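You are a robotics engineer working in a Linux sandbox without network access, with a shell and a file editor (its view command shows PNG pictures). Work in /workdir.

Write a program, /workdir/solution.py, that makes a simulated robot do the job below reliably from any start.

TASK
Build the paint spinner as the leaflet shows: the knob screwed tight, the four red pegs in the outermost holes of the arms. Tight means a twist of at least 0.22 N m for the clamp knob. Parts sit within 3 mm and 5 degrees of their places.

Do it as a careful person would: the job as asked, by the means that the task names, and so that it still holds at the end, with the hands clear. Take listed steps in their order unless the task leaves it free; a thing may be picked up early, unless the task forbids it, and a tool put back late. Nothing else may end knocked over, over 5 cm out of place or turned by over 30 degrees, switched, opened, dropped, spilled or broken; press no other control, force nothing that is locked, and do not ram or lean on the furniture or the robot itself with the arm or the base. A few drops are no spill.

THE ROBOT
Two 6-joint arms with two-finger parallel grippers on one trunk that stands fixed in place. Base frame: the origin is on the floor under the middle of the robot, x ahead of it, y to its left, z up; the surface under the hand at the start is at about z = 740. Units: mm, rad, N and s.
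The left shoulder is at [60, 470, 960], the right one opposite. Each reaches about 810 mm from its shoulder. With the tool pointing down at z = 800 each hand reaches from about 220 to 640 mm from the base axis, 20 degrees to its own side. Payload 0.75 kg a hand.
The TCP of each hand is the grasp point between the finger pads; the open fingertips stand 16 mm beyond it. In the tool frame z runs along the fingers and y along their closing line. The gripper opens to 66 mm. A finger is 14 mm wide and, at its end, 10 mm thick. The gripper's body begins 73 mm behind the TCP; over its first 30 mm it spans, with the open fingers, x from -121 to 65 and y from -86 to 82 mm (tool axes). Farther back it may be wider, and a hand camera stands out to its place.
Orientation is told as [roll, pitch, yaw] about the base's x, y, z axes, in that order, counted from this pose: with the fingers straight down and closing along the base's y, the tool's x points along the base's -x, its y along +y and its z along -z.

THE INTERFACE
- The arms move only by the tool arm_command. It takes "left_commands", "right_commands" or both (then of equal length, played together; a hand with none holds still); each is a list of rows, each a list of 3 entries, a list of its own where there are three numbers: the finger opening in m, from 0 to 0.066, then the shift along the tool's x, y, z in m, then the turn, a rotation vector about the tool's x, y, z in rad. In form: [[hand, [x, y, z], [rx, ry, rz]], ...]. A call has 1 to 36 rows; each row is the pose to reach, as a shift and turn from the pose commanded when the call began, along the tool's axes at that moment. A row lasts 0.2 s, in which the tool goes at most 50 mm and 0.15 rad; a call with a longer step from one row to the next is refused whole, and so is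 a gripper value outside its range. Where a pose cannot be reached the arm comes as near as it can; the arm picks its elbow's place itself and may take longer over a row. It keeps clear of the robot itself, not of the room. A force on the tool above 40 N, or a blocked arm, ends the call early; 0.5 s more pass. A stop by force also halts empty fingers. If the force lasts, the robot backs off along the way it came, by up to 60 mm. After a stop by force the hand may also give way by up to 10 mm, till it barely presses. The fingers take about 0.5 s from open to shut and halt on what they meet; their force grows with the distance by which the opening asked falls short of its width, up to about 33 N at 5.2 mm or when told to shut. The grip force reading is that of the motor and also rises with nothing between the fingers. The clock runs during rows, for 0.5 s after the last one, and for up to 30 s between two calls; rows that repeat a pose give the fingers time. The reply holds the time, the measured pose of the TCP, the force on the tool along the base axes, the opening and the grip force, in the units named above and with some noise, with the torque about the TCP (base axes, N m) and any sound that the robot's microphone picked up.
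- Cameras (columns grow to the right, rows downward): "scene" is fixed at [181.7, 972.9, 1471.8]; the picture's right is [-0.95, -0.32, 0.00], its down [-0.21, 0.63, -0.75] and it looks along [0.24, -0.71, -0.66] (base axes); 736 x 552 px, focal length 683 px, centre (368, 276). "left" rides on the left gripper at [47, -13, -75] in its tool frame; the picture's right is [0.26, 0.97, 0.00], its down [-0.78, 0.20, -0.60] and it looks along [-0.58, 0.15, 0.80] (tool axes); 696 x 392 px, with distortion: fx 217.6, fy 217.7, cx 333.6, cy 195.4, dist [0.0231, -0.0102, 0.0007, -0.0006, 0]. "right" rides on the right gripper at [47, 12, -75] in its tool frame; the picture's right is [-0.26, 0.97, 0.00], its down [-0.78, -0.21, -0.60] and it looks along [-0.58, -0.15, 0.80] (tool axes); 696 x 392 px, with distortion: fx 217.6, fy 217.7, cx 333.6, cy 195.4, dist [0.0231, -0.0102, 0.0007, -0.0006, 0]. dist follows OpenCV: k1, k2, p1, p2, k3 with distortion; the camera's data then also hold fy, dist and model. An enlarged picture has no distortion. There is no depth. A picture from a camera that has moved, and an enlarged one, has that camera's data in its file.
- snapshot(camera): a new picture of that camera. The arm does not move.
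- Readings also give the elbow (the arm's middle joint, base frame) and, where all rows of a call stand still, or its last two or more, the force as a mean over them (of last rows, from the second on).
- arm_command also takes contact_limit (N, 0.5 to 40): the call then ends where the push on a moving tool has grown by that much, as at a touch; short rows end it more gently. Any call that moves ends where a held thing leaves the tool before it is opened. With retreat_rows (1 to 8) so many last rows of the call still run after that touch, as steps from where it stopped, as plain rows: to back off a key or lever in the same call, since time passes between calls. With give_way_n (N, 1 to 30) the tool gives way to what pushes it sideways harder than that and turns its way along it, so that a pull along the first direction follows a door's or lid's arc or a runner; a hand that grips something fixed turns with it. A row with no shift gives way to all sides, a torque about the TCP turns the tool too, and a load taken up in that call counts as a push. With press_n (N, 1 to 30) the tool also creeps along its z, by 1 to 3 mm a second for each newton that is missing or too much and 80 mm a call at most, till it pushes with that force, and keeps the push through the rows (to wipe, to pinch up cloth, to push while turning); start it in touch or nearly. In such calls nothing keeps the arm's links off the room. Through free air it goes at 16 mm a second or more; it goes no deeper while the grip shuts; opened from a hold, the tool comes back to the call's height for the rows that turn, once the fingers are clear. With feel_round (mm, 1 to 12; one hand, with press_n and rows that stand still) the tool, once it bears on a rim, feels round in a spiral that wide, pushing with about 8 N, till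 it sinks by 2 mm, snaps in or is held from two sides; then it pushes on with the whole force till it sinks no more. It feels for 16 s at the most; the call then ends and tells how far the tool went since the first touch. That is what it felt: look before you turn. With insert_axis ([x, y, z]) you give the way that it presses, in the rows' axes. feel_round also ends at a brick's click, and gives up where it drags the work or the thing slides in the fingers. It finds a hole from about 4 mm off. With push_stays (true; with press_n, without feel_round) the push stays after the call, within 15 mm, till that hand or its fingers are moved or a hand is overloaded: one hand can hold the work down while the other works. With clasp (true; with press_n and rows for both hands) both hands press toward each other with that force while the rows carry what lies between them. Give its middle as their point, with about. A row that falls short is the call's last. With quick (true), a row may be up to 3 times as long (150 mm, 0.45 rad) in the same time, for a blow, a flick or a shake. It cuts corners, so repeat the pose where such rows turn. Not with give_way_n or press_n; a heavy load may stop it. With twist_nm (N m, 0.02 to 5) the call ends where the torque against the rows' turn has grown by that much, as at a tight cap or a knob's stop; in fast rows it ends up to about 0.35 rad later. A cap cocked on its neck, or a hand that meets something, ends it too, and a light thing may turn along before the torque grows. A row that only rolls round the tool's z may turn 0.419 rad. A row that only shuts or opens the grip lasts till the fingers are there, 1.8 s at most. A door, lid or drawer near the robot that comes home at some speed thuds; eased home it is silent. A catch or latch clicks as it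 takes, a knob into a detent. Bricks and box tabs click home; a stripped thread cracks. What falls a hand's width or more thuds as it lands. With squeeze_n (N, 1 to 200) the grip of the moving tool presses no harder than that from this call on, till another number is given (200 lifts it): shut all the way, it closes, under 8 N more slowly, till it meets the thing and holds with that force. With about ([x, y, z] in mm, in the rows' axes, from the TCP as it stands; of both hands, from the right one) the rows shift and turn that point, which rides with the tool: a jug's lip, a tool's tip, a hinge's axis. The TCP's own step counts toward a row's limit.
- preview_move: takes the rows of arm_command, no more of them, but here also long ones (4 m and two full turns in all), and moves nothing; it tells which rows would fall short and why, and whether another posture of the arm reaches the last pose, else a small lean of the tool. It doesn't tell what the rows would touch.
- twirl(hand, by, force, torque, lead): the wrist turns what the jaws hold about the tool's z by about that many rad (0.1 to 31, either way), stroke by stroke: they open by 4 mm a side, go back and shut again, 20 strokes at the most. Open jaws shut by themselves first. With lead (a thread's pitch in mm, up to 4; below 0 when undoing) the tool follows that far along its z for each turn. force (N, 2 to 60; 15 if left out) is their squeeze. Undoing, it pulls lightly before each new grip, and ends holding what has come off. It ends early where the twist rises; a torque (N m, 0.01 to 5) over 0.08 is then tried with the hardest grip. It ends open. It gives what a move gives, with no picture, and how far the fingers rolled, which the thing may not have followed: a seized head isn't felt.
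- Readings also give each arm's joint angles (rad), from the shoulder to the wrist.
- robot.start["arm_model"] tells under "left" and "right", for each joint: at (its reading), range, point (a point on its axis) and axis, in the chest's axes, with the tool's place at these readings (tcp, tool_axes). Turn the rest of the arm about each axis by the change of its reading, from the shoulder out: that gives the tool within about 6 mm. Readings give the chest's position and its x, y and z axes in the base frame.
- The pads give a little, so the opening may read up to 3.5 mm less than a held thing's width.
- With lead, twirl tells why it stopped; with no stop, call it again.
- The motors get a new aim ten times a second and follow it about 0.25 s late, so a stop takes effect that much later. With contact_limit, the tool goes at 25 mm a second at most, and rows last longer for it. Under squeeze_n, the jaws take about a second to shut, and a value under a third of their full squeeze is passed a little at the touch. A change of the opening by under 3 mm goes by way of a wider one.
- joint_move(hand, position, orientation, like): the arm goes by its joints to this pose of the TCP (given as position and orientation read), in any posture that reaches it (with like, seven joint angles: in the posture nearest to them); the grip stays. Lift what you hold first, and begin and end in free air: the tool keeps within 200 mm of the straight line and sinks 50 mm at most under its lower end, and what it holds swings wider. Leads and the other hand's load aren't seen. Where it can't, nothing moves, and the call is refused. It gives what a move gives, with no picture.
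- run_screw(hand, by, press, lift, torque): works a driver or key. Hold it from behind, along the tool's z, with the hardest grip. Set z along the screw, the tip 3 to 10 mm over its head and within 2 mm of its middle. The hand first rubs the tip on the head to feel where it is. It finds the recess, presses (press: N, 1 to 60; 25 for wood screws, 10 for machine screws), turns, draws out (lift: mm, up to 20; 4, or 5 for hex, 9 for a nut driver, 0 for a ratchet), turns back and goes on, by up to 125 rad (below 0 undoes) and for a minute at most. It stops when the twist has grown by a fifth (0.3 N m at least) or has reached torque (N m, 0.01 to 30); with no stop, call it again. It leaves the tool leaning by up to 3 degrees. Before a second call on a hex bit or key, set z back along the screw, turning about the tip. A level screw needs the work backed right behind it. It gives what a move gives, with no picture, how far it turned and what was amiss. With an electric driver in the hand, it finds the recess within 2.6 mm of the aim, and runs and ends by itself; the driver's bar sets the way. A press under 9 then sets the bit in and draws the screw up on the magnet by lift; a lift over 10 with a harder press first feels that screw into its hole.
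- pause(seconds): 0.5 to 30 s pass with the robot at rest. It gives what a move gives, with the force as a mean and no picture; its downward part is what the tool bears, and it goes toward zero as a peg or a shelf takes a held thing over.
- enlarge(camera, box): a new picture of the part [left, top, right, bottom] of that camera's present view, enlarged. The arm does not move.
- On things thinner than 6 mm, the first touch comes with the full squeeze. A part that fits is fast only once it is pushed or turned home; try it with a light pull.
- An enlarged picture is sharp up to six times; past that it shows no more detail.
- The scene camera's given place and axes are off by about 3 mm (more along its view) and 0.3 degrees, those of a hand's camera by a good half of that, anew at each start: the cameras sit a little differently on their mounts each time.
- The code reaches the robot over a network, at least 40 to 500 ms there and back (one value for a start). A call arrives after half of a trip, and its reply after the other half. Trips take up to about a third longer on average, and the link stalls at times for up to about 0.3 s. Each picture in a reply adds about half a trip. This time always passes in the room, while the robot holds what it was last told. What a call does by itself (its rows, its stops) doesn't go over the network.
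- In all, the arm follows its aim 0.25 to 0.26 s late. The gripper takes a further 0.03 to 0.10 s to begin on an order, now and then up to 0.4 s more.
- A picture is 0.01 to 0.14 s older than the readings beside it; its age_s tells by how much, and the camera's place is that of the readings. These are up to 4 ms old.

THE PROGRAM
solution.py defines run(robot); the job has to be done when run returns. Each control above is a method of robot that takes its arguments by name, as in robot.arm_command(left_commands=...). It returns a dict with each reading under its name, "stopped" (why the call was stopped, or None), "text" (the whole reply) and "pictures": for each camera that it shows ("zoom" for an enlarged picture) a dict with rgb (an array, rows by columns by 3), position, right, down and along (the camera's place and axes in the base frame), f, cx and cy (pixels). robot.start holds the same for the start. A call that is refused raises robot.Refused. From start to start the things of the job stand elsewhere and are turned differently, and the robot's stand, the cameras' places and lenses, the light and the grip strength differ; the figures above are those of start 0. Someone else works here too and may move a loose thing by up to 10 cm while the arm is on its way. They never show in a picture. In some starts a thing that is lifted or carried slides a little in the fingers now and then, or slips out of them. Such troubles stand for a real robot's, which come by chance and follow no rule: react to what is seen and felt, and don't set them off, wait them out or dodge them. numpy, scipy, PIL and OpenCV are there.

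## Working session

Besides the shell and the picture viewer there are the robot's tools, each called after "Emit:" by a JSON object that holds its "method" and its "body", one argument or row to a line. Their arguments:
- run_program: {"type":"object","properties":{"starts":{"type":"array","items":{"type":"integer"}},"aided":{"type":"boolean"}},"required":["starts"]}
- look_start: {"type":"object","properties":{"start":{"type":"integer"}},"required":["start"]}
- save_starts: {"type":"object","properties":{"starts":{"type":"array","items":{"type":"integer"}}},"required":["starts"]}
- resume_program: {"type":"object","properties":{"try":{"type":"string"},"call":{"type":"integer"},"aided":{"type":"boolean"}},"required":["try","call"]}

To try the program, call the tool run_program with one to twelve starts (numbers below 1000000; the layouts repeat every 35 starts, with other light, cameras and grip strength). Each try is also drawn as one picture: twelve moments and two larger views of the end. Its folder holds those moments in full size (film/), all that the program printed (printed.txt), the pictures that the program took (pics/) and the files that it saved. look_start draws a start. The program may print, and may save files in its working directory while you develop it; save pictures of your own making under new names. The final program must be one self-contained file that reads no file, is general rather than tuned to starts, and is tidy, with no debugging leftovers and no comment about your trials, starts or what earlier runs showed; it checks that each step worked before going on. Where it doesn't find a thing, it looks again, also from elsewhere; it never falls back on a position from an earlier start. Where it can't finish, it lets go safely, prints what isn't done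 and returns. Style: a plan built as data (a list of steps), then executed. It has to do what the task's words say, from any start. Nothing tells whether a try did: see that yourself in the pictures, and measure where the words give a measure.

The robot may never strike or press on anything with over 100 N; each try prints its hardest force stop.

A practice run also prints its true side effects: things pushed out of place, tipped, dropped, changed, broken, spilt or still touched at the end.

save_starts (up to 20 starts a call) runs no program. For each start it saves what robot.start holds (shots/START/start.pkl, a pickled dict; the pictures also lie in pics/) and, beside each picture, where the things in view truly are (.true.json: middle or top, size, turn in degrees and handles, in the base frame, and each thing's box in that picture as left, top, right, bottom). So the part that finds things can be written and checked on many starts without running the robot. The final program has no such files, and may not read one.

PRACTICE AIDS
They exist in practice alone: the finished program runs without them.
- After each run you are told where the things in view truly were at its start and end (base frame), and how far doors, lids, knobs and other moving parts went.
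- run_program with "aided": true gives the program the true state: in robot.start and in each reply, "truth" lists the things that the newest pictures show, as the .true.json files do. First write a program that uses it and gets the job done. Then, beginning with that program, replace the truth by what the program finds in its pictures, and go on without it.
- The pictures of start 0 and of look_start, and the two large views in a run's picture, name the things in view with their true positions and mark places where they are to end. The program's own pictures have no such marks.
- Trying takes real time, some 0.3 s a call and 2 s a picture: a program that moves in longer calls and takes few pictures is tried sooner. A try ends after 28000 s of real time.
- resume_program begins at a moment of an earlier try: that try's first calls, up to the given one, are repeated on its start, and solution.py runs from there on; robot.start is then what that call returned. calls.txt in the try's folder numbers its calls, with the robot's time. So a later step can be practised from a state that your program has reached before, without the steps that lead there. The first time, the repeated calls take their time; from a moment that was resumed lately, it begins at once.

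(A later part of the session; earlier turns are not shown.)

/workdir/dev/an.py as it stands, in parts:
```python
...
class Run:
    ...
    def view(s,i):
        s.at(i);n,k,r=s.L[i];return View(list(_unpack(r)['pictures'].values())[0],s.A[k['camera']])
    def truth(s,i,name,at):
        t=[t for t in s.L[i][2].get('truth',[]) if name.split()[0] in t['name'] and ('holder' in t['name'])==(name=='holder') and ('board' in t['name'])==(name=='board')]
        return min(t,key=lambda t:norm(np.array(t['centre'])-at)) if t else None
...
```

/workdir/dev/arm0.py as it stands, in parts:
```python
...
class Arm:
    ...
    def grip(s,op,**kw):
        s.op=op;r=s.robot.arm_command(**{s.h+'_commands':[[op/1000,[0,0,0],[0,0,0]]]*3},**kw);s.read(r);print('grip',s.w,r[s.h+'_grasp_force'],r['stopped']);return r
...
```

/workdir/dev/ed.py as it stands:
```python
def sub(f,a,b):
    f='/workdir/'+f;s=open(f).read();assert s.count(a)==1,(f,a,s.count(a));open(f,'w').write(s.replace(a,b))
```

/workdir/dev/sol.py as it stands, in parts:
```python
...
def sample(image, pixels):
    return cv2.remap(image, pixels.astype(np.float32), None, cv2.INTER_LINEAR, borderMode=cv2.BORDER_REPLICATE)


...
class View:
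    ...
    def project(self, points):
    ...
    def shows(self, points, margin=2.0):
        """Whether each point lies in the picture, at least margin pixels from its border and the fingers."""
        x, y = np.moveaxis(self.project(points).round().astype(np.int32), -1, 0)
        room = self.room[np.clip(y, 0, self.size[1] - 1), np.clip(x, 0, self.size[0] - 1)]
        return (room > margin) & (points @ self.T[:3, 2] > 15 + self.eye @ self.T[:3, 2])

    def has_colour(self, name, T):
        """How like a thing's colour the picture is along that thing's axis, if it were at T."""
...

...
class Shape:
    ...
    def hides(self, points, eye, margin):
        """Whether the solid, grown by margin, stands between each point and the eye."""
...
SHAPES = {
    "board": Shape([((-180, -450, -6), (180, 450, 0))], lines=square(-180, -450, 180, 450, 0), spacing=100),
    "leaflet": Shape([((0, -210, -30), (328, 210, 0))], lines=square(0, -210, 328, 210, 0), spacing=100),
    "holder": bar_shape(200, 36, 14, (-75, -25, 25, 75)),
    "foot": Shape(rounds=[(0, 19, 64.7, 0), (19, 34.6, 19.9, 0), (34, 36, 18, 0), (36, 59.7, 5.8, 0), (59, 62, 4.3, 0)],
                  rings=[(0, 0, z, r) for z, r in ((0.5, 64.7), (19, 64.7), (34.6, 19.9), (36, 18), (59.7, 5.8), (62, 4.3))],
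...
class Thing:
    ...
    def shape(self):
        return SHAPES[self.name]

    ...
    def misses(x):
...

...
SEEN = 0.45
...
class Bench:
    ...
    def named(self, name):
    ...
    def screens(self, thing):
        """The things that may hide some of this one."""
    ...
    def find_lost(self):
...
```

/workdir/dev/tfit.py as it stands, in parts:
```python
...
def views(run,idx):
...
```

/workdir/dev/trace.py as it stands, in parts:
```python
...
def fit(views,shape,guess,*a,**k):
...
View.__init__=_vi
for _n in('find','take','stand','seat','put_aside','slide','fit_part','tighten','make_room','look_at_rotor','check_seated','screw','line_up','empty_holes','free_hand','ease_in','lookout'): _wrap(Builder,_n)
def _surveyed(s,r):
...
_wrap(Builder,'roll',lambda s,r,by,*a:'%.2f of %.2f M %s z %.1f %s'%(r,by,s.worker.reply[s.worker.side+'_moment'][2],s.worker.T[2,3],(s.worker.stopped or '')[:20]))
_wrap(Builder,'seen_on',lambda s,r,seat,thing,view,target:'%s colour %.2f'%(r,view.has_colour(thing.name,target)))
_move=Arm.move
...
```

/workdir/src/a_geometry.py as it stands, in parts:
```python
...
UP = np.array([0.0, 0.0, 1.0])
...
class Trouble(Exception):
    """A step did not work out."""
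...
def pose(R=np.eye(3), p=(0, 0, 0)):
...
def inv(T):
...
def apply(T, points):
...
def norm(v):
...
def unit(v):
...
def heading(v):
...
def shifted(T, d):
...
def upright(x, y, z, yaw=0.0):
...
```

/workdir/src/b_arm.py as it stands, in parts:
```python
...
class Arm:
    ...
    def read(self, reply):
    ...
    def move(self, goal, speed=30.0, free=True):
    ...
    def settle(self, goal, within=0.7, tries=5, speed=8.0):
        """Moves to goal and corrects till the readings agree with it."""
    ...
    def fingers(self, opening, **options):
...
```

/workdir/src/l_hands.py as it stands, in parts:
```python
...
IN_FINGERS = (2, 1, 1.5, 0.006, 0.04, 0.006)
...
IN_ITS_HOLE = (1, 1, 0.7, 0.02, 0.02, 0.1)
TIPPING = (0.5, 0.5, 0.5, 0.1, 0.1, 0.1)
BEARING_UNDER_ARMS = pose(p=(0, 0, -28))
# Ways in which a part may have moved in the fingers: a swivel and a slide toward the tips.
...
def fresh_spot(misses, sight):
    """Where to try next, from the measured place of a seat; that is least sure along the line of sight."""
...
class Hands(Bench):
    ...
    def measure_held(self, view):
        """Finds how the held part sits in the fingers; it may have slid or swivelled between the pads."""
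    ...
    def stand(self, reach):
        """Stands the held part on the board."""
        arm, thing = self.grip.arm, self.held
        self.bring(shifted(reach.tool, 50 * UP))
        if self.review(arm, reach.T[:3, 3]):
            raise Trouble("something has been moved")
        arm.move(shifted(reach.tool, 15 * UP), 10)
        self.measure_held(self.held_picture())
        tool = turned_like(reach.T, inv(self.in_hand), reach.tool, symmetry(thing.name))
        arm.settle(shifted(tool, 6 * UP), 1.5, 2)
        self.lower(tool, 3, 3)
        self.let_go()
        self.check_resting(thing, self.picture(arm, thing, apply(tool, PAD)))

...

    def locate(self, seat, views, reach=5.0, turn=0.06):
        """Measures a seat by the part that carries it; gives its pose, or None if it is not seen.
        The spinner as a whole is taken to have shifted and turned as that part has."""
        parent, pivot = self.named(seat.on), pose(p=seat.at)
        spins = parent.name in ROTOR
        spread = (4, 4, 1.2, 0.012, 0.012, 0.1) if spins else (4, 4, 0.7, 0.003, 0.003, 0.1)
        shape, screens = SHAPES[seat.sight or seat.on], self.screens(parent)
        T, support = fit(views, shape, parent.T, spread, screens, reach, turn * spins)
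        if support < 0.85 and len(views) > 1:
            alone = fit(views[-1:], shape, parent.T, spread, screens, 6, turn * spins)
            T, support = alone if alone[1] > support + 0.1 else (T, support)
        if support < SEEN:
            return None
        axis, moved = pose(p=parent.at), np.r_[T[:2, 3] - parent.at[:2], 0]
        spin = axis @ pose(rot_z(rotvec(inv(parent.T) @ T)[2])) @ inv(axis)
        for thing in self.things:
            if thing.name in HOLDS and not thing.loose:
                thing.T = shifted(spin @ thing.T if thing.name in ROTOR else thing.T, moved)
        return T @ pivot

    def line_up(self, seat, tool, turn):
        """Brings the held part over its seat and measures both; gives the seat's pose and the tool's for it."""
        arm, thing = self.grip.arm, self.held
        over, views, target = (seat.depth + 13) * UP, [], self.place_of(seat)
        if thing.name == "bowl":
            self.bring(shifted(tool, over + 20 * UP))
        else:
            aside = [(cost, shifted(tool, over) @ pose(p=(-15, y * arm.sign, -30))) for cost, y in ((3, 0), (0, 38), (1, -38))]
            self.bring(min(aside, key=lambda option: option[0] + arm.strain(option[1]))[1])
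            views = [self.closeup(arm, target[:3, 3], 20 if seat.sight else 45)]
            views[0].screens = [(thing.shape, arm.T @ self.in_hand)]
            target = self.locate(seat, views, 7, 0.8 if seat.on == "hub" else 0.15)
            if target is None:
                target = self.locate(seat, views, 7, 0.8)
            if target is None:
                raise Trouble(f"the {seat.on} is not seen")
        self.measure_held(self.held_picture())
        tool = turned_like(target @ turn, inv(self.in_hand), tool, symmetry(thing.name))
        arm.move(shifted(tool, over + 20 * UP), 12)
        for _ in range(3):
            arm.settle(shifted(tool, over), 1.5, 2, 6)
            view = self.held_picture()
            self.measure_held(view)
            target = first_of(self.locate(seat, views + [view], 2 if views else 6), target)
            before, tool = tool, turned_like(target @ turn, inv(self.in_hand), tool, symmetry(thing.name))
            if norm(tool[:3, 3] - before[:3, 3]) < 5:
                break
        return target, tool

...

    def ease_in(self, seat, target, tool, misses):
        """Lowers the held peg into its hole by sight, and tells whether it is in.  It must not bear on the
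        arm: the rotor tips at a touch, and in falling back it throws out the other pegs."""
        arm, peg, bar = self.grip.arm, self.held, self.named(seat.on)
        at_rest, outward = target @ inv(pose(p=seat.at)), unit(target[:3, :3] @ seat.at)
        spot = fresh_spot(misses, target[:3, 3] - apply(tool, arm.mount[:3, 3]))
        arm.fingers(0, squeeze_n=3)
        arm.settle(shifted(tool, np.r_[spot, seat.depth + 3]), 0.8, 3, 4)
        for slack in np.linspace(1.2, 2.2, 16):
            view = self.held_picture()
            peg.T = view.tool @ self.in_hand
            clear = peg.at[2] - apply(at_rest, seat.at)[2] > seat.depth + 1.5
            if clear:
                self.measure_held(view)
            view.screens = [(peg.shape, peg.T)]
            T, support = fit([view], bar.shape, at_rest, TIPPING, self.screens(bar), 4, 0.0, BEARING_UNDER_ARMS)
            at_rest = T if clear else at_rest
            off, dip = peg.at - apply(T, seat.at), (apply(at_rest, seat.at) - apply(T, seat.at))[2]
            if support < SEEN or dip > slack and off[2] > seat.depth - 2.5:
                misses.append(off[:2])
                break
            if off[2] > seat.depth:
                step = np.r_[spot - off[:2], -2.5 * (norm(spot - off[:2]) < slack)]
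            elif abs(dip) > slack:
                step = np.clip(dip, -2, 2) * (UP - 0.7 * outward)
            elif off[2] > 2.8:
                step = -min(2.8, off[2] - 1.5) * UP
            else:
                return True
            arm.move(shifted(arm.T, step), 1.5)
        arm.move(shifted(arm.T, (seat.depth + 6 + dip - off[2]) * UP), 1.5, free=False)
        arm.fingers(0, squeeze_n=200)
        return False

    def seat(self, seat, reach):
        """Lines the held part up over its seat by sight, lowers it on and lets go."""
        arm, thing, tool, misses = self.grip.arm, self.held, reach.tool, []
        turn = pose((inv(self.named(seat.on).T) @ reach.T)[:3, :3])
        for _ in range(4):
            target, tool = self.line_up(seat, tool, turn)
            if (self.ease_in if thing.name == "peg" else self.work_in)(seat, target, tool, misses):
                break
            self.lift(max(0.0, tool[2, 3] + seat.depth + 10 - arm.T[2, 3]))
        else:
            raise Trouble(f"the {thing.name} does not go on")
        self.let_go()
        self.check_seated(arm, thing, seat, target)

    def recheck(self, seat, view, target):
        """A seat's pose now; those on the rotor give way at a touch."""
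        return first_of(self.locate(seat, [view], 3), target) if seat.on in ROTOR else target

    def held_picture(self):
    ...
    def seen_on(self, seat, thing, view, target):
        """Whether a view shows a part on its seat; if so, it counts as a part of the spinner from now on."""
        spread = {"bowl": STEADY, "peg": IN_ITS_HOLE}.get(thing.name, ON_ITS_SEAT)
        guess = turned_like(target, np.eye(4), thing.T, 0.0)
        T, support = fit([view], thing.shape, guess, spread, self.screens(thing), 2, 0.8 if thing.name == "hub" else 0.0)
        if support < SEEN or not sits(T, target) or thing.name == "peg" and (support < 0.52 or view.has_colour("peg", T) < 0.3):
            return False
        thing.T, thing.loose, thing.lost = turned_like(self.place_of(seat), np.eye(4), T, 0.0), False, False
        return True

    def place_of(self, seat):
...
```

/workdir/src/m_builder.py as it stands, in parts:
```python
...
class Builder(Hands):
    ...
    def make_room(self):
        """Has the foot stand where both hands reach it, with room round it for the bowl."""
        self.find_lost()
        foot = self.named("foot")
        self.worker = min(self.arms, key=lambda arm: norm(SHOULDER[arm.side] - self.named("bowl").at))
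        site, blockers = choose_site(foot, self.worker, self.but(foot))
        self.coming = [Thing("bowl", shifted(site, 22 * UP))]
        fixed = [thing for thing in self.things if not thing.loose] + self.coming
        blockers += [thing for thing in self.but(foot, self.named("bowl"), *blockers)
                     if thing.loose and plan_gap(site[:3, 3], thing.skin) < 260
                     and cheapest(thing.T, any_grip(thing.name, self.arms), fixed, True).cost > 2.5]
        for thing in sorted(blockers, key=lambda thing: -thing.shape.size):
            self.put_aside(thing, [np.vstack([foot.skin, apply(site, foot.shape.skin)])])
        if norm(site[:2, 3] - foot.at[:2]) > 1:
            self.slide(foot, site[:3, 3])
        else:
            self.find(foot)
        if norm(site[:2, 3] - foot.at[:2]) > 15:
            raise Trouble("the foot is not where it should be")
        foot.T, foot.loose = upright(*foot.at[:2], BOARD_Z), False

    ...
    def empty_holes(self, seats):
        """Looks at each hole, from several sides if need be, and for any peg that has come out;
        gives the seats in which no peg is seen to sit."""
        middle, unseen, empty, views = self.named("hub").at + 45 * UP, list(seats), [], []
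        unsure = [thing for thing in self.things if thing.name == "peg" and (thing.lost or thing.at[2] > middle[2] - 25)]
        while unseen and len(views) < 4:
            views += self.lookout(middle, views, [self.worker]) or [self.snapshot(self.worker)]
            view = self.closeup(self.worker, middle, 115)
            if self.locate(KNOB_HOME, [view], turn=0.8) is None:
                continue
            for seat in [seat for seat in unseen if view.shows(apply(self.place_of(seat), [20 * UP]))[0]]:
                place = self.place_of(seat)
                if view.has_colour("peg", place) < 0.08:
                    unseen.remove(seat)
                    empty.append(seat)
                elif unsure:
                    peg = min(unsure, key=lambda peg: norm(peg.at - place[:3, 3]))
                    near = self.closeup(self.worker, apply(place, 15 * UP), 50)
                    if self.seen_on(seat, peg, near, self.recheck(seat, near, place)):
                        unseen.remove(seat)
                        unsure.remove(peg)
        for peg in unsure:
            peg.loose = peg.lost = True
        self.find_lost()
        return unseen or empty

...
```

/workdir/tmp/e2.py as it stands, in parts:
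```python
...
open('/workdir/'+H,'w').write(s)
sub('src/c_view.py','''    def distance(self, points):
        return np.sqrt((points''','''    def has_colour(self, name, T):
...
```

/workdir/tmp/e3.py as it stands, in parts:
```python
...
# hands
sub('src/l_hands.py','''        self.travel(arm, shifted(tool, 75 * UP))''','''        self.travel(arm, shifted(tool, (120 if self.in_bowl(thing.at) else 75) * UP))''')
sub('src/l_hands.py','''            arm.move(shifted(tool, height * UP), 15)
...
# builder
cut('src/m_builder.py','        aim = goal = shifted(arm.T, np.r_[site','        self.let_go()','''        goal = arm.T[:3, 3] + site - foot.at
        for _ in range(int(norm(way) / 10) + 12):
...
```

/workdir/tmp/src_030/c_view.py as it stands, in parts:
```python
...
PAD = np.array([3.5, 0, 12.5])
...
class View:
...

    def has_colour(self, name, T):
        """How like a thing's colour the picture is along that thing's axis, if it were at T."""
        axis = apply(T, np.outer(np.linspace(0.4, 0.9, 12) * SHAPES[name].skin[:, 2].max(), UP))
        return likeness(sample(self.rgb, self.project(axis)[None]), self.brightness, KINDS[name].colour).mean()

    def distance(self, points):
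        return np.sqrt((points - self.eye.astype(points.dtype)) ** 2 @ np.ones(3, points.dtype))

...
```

View /workdir/tmp/a.png

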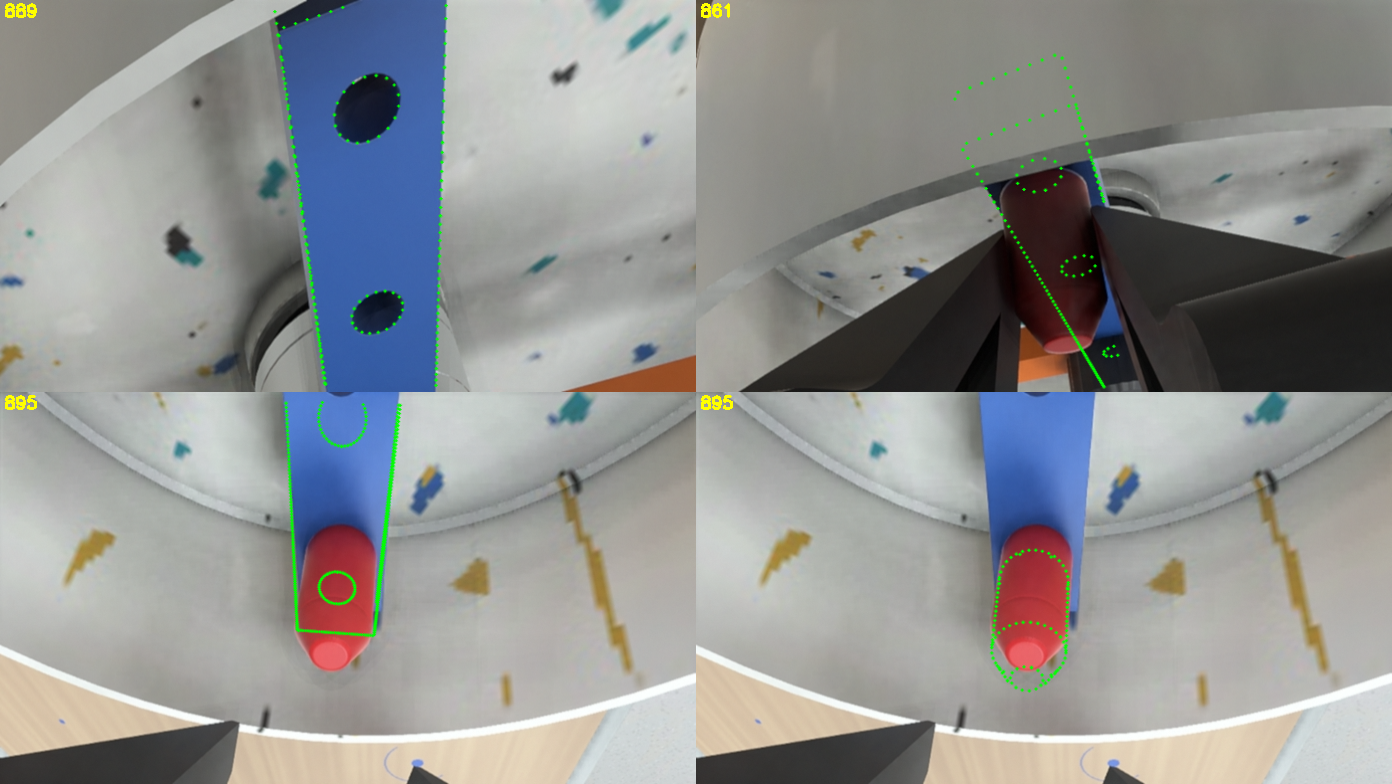

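```bash
cd /workdir/dev && cat > q.py <<'E'
from an import *
def red(v,T):
    axis=apply(T,np.outer(np.linspace(.4,.9,12)*40,UP));c=sample(v.rgb,v.project(axis)[None])[0].astype(float);r,g,b=np.log(c+8).T
    return ((r-g>0.55)&(r-g>2.5*abs(g-b))).mean()
A=[];B=[]
for d in sorted(glob.glob('/workdir/runs/030_*')):
    r=Run(os.path.basename(d));tr=open(r.dir+'/trace.txt').read().splitlines();a=min([int(l.split()[0]) for l in tr if 'empty_holes' in l] or [10**6]);done=set()
    for n,name,g,T,q,v in r.F:
        if n>a and name in('orange arm','blue arm') and q>.9 and n not in done and 'pictures' in r.L[n][2] and r.L[n][2]['pictures']:
            done.add(n);V=r.view(n)
            if V.width<20 or V.tool[2,3]<880: continue
            t=r.L[n][2]['truth'];bl=[x for x in t if 'blue' in x['name']]
            if not bl: continue
            for k in range(4):
                P=T@upright(0,0,0,k*np.pi/2)@pose(p=(92,0,1))
                if V.shows(apply(P,[16*UP,36*UP])).all():
                    w=np.array(bl[0]['centre'])+P[:3,3]-T[:3,3];has=any(x['name']=='carrier peg' and norm((x['centre']-w)[:2])<8 and x['centre'][2]>830 for x in t)
                    (A if has else B).append((round(V.has_colour('peg',P),2),round(red(V,P),2),d[-7:],n))
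print(len(A),sorted(A)[:8],sorted(A,key=lambda x:x[1])[:5]);print(len(B),sorted(B)[-5:],sorted(B,key=lambda x:x[1])[-5:])
E
python q.py
```

```text
227 [(np.float64(0.21), np.float64(1.0), '_start0', 722), (np.float64(0.57), np.float64(1.0), 'start12', 841), (np.float64(0.57), np.float64(1.0), 'start12', 984), (np.float64(0.58), np.float64(1.0), '_start0', 959), (np.float64(0.58), np.float64(1.0), '_start0', 973), (np.float64(0.58), np.float64(1.0), '_start0', 987), (np.float64(0.58), np.float64(1.0), '_start0', 1001), (np.float64(0.59), np.float64(1.0), '_start0', 934)] [(np.float64(0.63), np.float64(0.75), 'start42', 915), (np.float64(0.74), np.float64(0.83), 'start42', 913), (np.float64(0.73), np.float64(0.92), 'start42', 917), (np.float64(0.79), np.float64(1.0), '_start0', 681), (np.float64(0.21), np.float64(1.0), '_start0', 722)]
89 [(np.float64(0.03), np.float64(0.0), 'start17', 989), (np.float64(0.03), np.float64(0.0), 'start17', 1003), (np.float64(0.03), np.float64(0.0), 'start40', 922), (np.float64(0.03), np.float64(0.0), 'start44', 905), (np.float64(0.04), np.float64(0.0), '_start0', 736)] [(np.float64(0.0), np.float64(0.0), 'start44', 1037), (np.float64(0.02), np.float64(0.0), 'start44', 1043), (np.float64(0.0), np.float64(0.0), 'start44', 1043), (np.float64(0.02), np.float64(0.0), 'start44', 1044), (np.float64(0.0), np.float64(0.0), 'start44', 1046)]
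```

```bash
cd /workdir/dev && cat > ../tmp/e4.py <<'E'
import sys,re;sys.path.insert(0,'/workdir/dev')
from ed import sub
def cut(f,a,b,new):
    f='/workdir/'+f;s=open(f).read();i=s.index(a);j=s.index(b,i) if b else len(s);open(f,'w').write(s[:i]+new+s[j:])
cut('src/c_view.py','    def has_colour','    def distance','''    def redness(self, T):
        """The share of red in the picture along the axis of a peg, if one stood at T."""
        axis = apply(T, np.outer(np.linspace(16, 36, 12), UP))
        r, g, b = np.log(sample(self.rgb, self.project(axis)[None])[0] + 8.0).T
        return np.mean(r - g > np.maximum(0.55, 2.5 * abs(g - b)))

''')
sub('src/m_builder.py','view.has_colour("peg", place) < 0.08','view.redness(place) < 0.2')
sub('src/l_hands.py','view.has_colour("peg", T) < 0.3','view.redness(T) < 0.5')
sub('dev/trace.py',"view.has_colour(thing.name,target)","view.redness(target)")
sub('dev/trace.py',"'ease_in','lookout')","'ease_in','lookout','push_rotor')")
sub('src/l_hands.py','TIPPING = (0.5, 0.5, 0.5, 0.1, 0.1, 0.1)','TIPPING = (0.5, 0.5, 0.5, 0.003, 0.1, 0.1)')
sub('src/l_hands.py','BEARING_UNDER_ARMS =','LIGHT_GRIP = 1\nBEARING_UNDER_ARMS =')
sub('src/l_hands.py','''    def locate(self, seat, views, reach=5.0, turn=0.06):''','''    def locate(self, seat, views, reach=5.0, turn=0.06, doubt=4.0):''')
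sub('src/l_hands.py','''        spread = (4, 4, 1.2, 0.012, 0.012, 0.1) if spins else (4, 4, 0.7, 0.003, 0.003, 0.1)
''','''        tilt = 0.012 if spins and seat.part != "peg" else 0.003
        spread = (doubt, doubt, 1.2 if spins else 0.7, tilt, tilt, 0.1)
''')
sub('src/l_hands.py','self.locate(seat, [view], 3), target)','self.locate(seat, [view], 2, doubt=1.0), target)')
sub('src/l_hands.py','''                raise Trouble(f"the {seat.on} is not seen")
''','''                raise Trouble(f"the {seat.on} is not seen")
            if thing.name == "peg" and views[0].redness(target) > 0.8 and not any(
                    shape.hides(apply(inv(T), apply(target, [25 * UP])), apply(inv(T), views[0].eye), 6)[0] for shape, T in views[0].screens):
                raise Trouble("the hole is taken")
''')
cut('src/l_hands.py','            if thing.name == "peg" and views[0].redness','        self.measure_held(self.held_picture())','')
cut('src/l_hands.py','    def ease_in','    def seat(self','''    def ease_in(self, seat, target, tool, misses):
        """Lowers the held peg into its hole by sight, and tells whether it is in.  It must not bear on the
        arm: the rotor tips at a touch, and in falling back it throws out the other pegs."""
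        arm, peg, bar = self.grip.arm, self.held, self.named(seat.on)
        at_rest, outward = target @ inv(pose(p=seat.at)), unit((target[:3, :3] @ seat.at)[:2])
        spot = fresh_spot(misses, target[:3, 3] - apply(tool, arm.mount[:3, 3])) + 0.3 * outward
        arm.settle(shifted(tool, np.r_[spot, seat.depth + 3]), 0.8, 3, 4)
        arm.fingers(0, squeeze_n=LIGHT_GRIP)
        for slack in np.linspace(1.1, 2.2, 20):
            view = self.held_picture()
            self.measure_held(view)
            T, support = fit([view], bar.shape, at_rest, TIPPING, self.screens(bar), 2, 0.0, BEARING_UNDER_ARMS)
            if peg.at[2] - apply(at_rest, seat.at)[2] > seat.depth + 1.5:
                at_rest = T
            off, dip = peg.at - apply(T, seat.at), (apply(at_rest, seat.at) - apply(T, seat.at))[2]
            if support < SEEN or dip > slack and off[2] > seat.depth - 2.5:
                misses.append(off[:2] - 0.3 * outward)
                break
            if off[2] > seat.depth:
                miss = spot - off[:2]
                step = np.r_[miss, -2.5 * (norm(miss) < slack and abs(miss @ outward) < slack - 0.5)]
            elif abs(dip) > slack:
                step = np.clip(dip, -2, 2) * np.r_[-0.7 * outward, 1]
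            elif off[2] > 2.8:
                step = -min(2.8, off[2] - 1.5) * UP
            else:
                return True
            arm.move(shifted(arm.T, step), 1.5)
        arm.fingers(0, squeeze_n=4)
        arm.move(shifted(arm.T, (seat.depth + 6 + dip - off[2]) * UP), 1.5, free=False)
        arm.fingers(0, squeeze_n=200)
        return False

''')
sub('src/m_builder.py','''        self.find_lost()
        return unseen or empty''','''        self.find_lost()
        blocked = [seat for seat in unseen for peg in unsure if norm(peg.at - self.place_of(seat)[:3, 3]) < 30]
        if unseen and not blocked + empty:
            raise Trouble("not all the holes can be made out")
        return blocked or empty''')
sub('src/m_builder.py','''        gives the seats in which no peg is seen to sit."""''','''        gives the seats that are empty or, before those, any at which a peg stands askew."""''')
E
python ../tmp/e4.py && cd .. && ./build.py && cd dev && cat > q.py <<'E'
# offline: estimator inside ease_in against the truth
from an import *
E=[]
for d in sorted(glob.glob('/workdir/runs/030_*')):
    r=Run(os.path.basename(d));tr=open(r.dir+'/trace.txt').read().splitlines()
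    C=[int(l.split()[0]) for l in tr if 'check_seated' in l or 'line_up' in l or 'free_hand' in l]
    for e in [int(l.split()[0]) for l in tr if ' ease_in ' in l]:
        end=min([c for c in C if c>e] or [len(r.L)-1])
        P=[f for f in r.F if f[0]==e and f[1]=='peg'][-1][3];V=r.view(e);ih=ih0=inv(V.tool)@P;Bn,rest=[(f[1],f[3]) for f in r.F if f[0]==e and 'arm' in f[1]][-1]
        at=np.array([92*np.sign(apply(inv(rest),P[:3,3])[0]),0,1]);rest=upright(*rest[:3,3],heading(rest[:3,0]));row=[]
        bowl=(SHAPES['bowl'],upright(*rest[:2,3],768))
        for i in range(e+1,end):
            if r.L[i][0]!='enlarge': continue
            V=r.view(i);t=r.L[i][2]['truth'];bl=[x for x in t if 'blue' in x['name']]
            if not bl: continue
            T,s=fit([V],SHAPES['peg'],V.tool@ih,IN_FINGERS,[(SHAPES[Bn],rest),bowl],4,0,inv(ih)@pose(p=PAD));ih=inv(V.tool)@T;V.screens=[(SHAPES['peg'],T)]
            B,sb=fit([V],SHAPES[Bn],rest,TIPPING,[bowl],2,0,BEARING_UNDER_ARMS)
            if T[2,3]-apply(rest,at)[2]>12.5: rest=B
            off=T[:3,3]-apply(B,at);dip=(apply(rest,at)-apply(B,at))[2];p=r.truth(i,'peg',T[:3,3]+20*UP)
            zt=p['centre'][2]-837+1.6*bl[0]['tilt'];st=(V.tool@ih0)[2,3]-apply(B,at)[2]
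            row.append('%.0f:%.1f/%.1f s%.2f d%.1f%s'%(zt,off[2],st,s,dip,'T%d'%bl[0]['tilt'] if bl[0]['tilt'] else ''));E.append((zt,off[2]-zt,st-zt,s,dip,bl[0]['tilt']))
        print(d[-7:],e,' | '.join(row[-5:]))
E=np.array(E)
for m in(E[:,0]>10,E[:,0]<=10): print(E[m][:,1:4].mean(0).round(2).tolist(),E[m][:,1:4].std(0).round(2).tolist(),E[m][:,3].min())
print('dip no tilt',np.percentile(E[E[:,5]==0][:,4],(2,16,50,84,98)),'tilt1',np.percentile(E[E[:,5]==1][:,4],(16,50,84)),'tilt2',E[E[:,5]==2][:,4])
E
python q.py | cut -c1-150
```

```text
_start0 660 12:12.9/12.6 s0.91 d0.0 | 10:10.6/10.2 s0.92 d-0.2 | 7:7.6/7.5 s0.87 d0.1 | 4:4.4/4.5 s0.87 d-0.0 | 2:2.2/2.3 s0.83 d-0.1
_start0 705 13:12.9/13.0 s0.94 d1.7 | 9:9.2/9.3 s0.97 d1.9 | 5:5.4/5.4 s0.98 d1.6 | 3:3.6/3.6 s0.98 d1.8 | 1:1.3/1.2 s0.97 d1.8
_start0 761 15:14.1/14.0 s0.85 d0.0 | 11:10.8/10.6 s0.88 d0.2 | 11:10.6/10.2 s0.86 d1.5T1 | 11:9.5/9.2 s0.88 d2.2T2
_start0 781 13:13.0/12.8 s0.86 d0.0 | 10:10.1/9.9 s0.86 d-0.0 | 9:9.3/9.0 s0.88 d0.2 | 9:9.2/8.9 s0.88 d1.7T1
_start0 801 13:13.1/12.9 s0.85 d0.0 | 12:11.9/11.6 s0.86 d-0.0 | 10:10.9/10.5 s0.87 d0.5 | 11:10.2/10.3 s0.77 d2.4T2
_start0 821 14:13.1/13.4 s0.78 d0.0 | 12:3.0/11.9 s0.29 d-0.5 | 7:-2.0/6.9 s0.00 d-0.6 | 5:-4.4/4.5 s0.00 d-0.4 | 3:-5.7/3.2 s0.00 d-0.3
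_start0 899 11:11.0/11.0 s0.84 d0.5 | 10:9.4/9.5 s0.89 d1.3T1 | 6:6.7/6.4 s0.83 d0.8 | 3:4.3/3.7 s0.81 d0.5 | 1:2.8/1.8 s0.87 d0.3
start11 788 12:11.6/12.0 s0.82 d0.1 | 9:9.1/9.2 s0.87 d0.0 | 7:6.6/6.6 s0.84 d0.3 | 4:3.8/3.8 s0.85 d0.3 | 0:-0.2/0.1 s0.80 d0.2
start11 833 9:10.9/10.7 s0.81 d0.6 | 11:11.0/10.8 s0.78 d1.0T1
start11 850 8:9.4/8.7 s0.81 d-0.4 | 2:4.4/3.2 s0.75 d-0.5 | 2:3.1/2.1 s0.76 d-0.7 | 1:3.2/2.3 s0.75 d-0.3 | 0:3.1/1.1 s0.42 d-0.1
start11 877 12:13.7/13.4 s0.80 d0.0 | 11:11.9/11.5 s0.80 d0.1 | 11:11.7/11.4 s0.79 d1.6T1
start11 893 13:11.4/13.3 s0.66 d-0.1 | 13:-41.8/13.3 s0.14 d0.0 | 12:-47.1/8.0 s0.00 d-1.5T1
start11 964 11:11.5/11.5 s0.87 d0.2 | 8:9.7/8.5 s0.86 d-0.0 | 5:7.0/6.1 s0.87 d-0.2 | 3:3.9/3.6 s0.86 d-0.0 | 1:1.8/1.8 s0.87 d-0.2
start11 1044 14:16.3/16.1 s0.89 d0.0 | 10:12.4/12.2 s0.91 d-0.0 | 7:9.2/8.9 s0.93 d-0.2 | 5:7.3/6.7 s0.88 d-0.0 | 0:3.1/2.7 s0.86 d-0.1
start12 576 12:13.5/13.7 s0.95 d0.0 | 9:11.2/11.1 s0.92 d0.2 | 7:8.6/8.7 s0.95 d0.3 | 3:5.7/5.6 s0.94 d0.5 | 1:3.1/3.0 s0.94 d0.8
start12 618 12:13.1/13.2 s0.81 d0.0 | 10:11.1/11.0 s0.82 d-0.0 | 10:10.0/10.2 s0.82 d1.1T1 | 9:9.3/9.5 s0.79 d-0.0
start12 638 12:13.3/13.4 s0.80 d0.0 | 10:11.2/11.4 s0.78 d0.2 | 11:11.1/11.5 s0.78 d3.0T2
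start12 654 13:13.8/13.7 s0.82 d0.0 | 10:10.5/10.8 s0.81 d0.0 | 8:10.4/10.0 s0.77 d0.7 | 10:11.6/10.1 s0.40 d2.4T2
start12 672 12:14.4/13.4 s0.58 d0.0
start12 737 12:13.8/14.1 s0.83 d0.0 | 11:12.5/12.8 s0.81 d1.2T1 | 9:11.0/11.1 s0.81 d0.1 | 4:6.2/6.4 s0.79 d-0.1 | 1:2.9/3.3 s0.84 d-0.1
start12 788 12:12.0/12.2 s0.85 d0.3 | 10:9.9/9.8 s0.87 d0.4 | 7:7.3/7.4 s0.84 d0.3 | 5:5.2/5.2 s0.86 d0.6 | 2:2.7/2.6 s0.85 d0.9
start12 964 12:13.6/13.5 s0.83 d0.0 | 9:10.9/10.1 s0.78 d-0.1 | 6:8.5/7.2 s0.79 d-0.0 | 2:4.8/3.2 s0.81 d-0.1 | 0:2.8/1.3 s0.78 d-0.2
start17 657 13:14.1/14.2 s0.93 d0.0 | 12:12.3/12.7 s0.88 d1.6T1
start17 674 10:11.7/11.5 s0.91 d-0.1 | 7:9.0/8.7 s0.92 d-0.1 | 4:5.9/5.8 s0.91 d-0.1 | 2:2.2/3.2 s0.87 d-0.1 | 1:0.7/2.3 s0.67 d-0.2
start17 717 11:11.6/11.7 s0.83 d-0.4 | 9:10.3/10.3 s0.83 d0.0 | 6:7.5/7.3 s0.84 d-0.2 | 4:5.1/4.8 s0.85 d-0.3 | 1:2.5/2.2 s0.85 d-0.2
start17 767 13:12.7/12.6 s0.95 d0.0 | 11:10.7/10.6 s0.95 d0.2 | 8:8.9/8.8 s0.93 d0.6 | 5:5.5/5.3 s0.97 d0.2 | 2:2.5/2.3 s0.96 d0.2
start17 931 13:14.0/14.4 s0.83 d0.0 | 11:12.6/12.9 s0.82 d0.2 | 8:9.0/9.3 s0.86 d0.3 | 6:7.2/7.2 s0.81 d0.1 | 2:3.6/3.6 s0.84 d0.3
start38 542 11:12.8/12.6 s0.92 d0.7 | 9:10.3/10.2 s0.94 d0.7 | 6:7.8/7.4 s0.95 d0.7 | 3:5.4/4.8 s0.95 d0.7 | 0:2.2/1.8 s0.95 d0.4
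start38 584 10:10.5/10.6 s0.85 d0.0 | 7:8.1/8.2 s0.83 d-0.1 | 5:5.8/5.8 s0.84 d-0.1 | 2:3.6/3.4 s0.83 d-0.0 | 0:1.5/1.2 s0.84 d0.2
start38 660 14:15.4/15.0 s0.88 d0.0 | 11:11.9/11.8 s0.84 d0.2 | 9:9.8/9.6 s0.86 d0.4 | 5:5.7/5.5 s0.89 d-0.1 | 2:2.8/2.7 s0.85 d-0.2
start38 731 11:12.2/11.8 s0.88 d-0.1 | 8:9.5/8.7 s0.77 d-0.1 | 5:6.4/5.6 s0.78 d-0.2 | 2:4.9/3.0 s0.78 d-0.3 | 0:2.8/0.8 s0.80 d0.0
start40 681 10:9.8/9.8 s0.91 d-0.8 | 8:7.1/7.2 s0.92 d0.6T1 | 1:-0.2/-0.0 s0.88 d1.8T2
start40 724 13:14.1/13.7 s0.86 d0.0 | 11:12.2/11.6 s0.81 d-0.2 | 8:8.8/8.6 s0.84 d-0.1 | 3:3.6/3.3 s0.83 d1.7T1 | 1:2.1/1.0 s0.78 d0.9T1
start40 803 14:15.9/15.8 s0.93 d0.0 | 10:12.1/11.4 s0.91 d0.0 | 4:7.1/6.2 s0.81 d-0.2 | 2:4.1/3.4 s0.81 d0.3 | 0:2.4/1.9 s0.87 d0.6Traceback (most recent call last):
  File "/workdir/dev/q.py", line 16, in <module>
    T,s=fit([V],SHAPES['peg'],V.tool@ih,IN_FINGERS,[(SHAPES[Bn],rest),bowl],4,0,inv(ih)@pose(p=PAD));ih=inv(V.tool)@T;V.screens=[(SHAPES['peg'],T)]
        ~~~^^^^^^^^^^^^^^^^^^^^^^^^^^^^^^^^^^^^^^^^^^^^^^^^^^^^^^^^^^^^^^^^^^^^^^^^^^^^^^^^^^^^^^^^^
  File "/workdir/dev/sol.py", line 703, in fit
    H, g = np.diag(stiffness), -stiffness * np.r_[off[:3, 3], rotvec(off), slips.ravel()]
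                                                              ~~~~~~^^^^^
  File "/workdir/dev/sol.py", line 49, in rotvec
    return Rotation.from_matrix(R[:3, :3]).as_rotvec()
           ~~~~~~~~~~~~~~~~~~~~^^^^^^^^^^^
  File "scipy/spatial/transform/_rotation.pyx", line 1143, in scipy.spatial.transform._rotation.Rotation.from_matrix
ValueError: Non-positive determinant (left-handed or null coordinate frame) in rotation matrix 0: [[ 0.  0. -0.]
 [ 0.  0. -0.]
 [-0. -0.  0.]].
```

```bash
cd /workdir; wc -l src/*.py; ls dev tmp | head -120
```

```text
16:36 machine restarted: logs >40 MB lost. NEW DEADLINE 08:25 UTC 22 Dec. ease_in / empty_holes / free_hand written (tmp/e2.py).
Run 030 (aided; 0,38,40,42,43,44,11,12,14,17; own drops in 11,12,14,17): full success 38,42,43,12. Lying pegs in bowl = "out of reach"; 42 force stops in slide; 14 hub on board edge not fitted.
   104 src/a_geometry.py
   192 src/b_arm.py
    97 src/c_view.py
   102 src/e_shapes.py
   132 src/f_parts.py
    97 src/g_fit.py
   117 src/h_calibration.py
    76 src/i_search.py
   254 src/j_planner.py
   225 src/k_bench.py
   327 src/l_hands.py
   383 src/m_builder.py
  2106 total
dev:
an.py
arm0.py
bias.py
brk.py
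bundle.py
cal1.py
cal2.py
cal22.py
cal3.py
calls.py
carve.py
dip.py
ed.py
ep.py
exp_geo.py
exp_hand.py
exp_lib.py
exp_p1.py
exp_p2.py
exp_p3.py
exp_p4.py
exp_p5.py
exp_p6.py
exp_survey.py
exp_survey2.py
film.py
fing.py
fr.py
geo0.py
gfing.py
gparts.py
halfpx.py
inject.py
jt.py
kin0.py
lag.py
lay.py
mkinject.py
mont.py
pegd.py
pegs.py
plot.py
q.py
q2.py
rattle.py
rec.py
slips.py
sol.py
tb2.py
tbowl.py
tcal.py
tcal2.py
tcol.py
tdet.py
tdry.py
tdry2.py
texts.py
tfit.py
tplan.py
tr.sh
trace.py
tru.py
tsurvey.py
v0.py
zooms.py

tmp:
a.png
b.png
brk7.py
brk8.py
cal.pkl
cal0left.png
cal0right.png
cal4left.png
cal4right.png
cal6left.png
cal6right.png
calib0.pkl
calib1.pkl
calib14.pkl
calib17.pkl
calib2.pkl
calib22.pkl
calib4.pkl
calib6.pkl
e1.py
e2.py
e3.py
e4.py
err0.py
err1.py
fing.py
fing2.py
hull.pkl
inject.py
j2.py
lay.png
lay.py
m.py
match0.pkl
match1.pkl
match14.pkl
match17.pkl
match2.pkl
match22.pkl
match4.pkl
match6.pkl
o1
o2
p1.py
p1.txt
p2.txt
probe.py
rp.py
s0.png
s1.png
s2.png
sites.py
```

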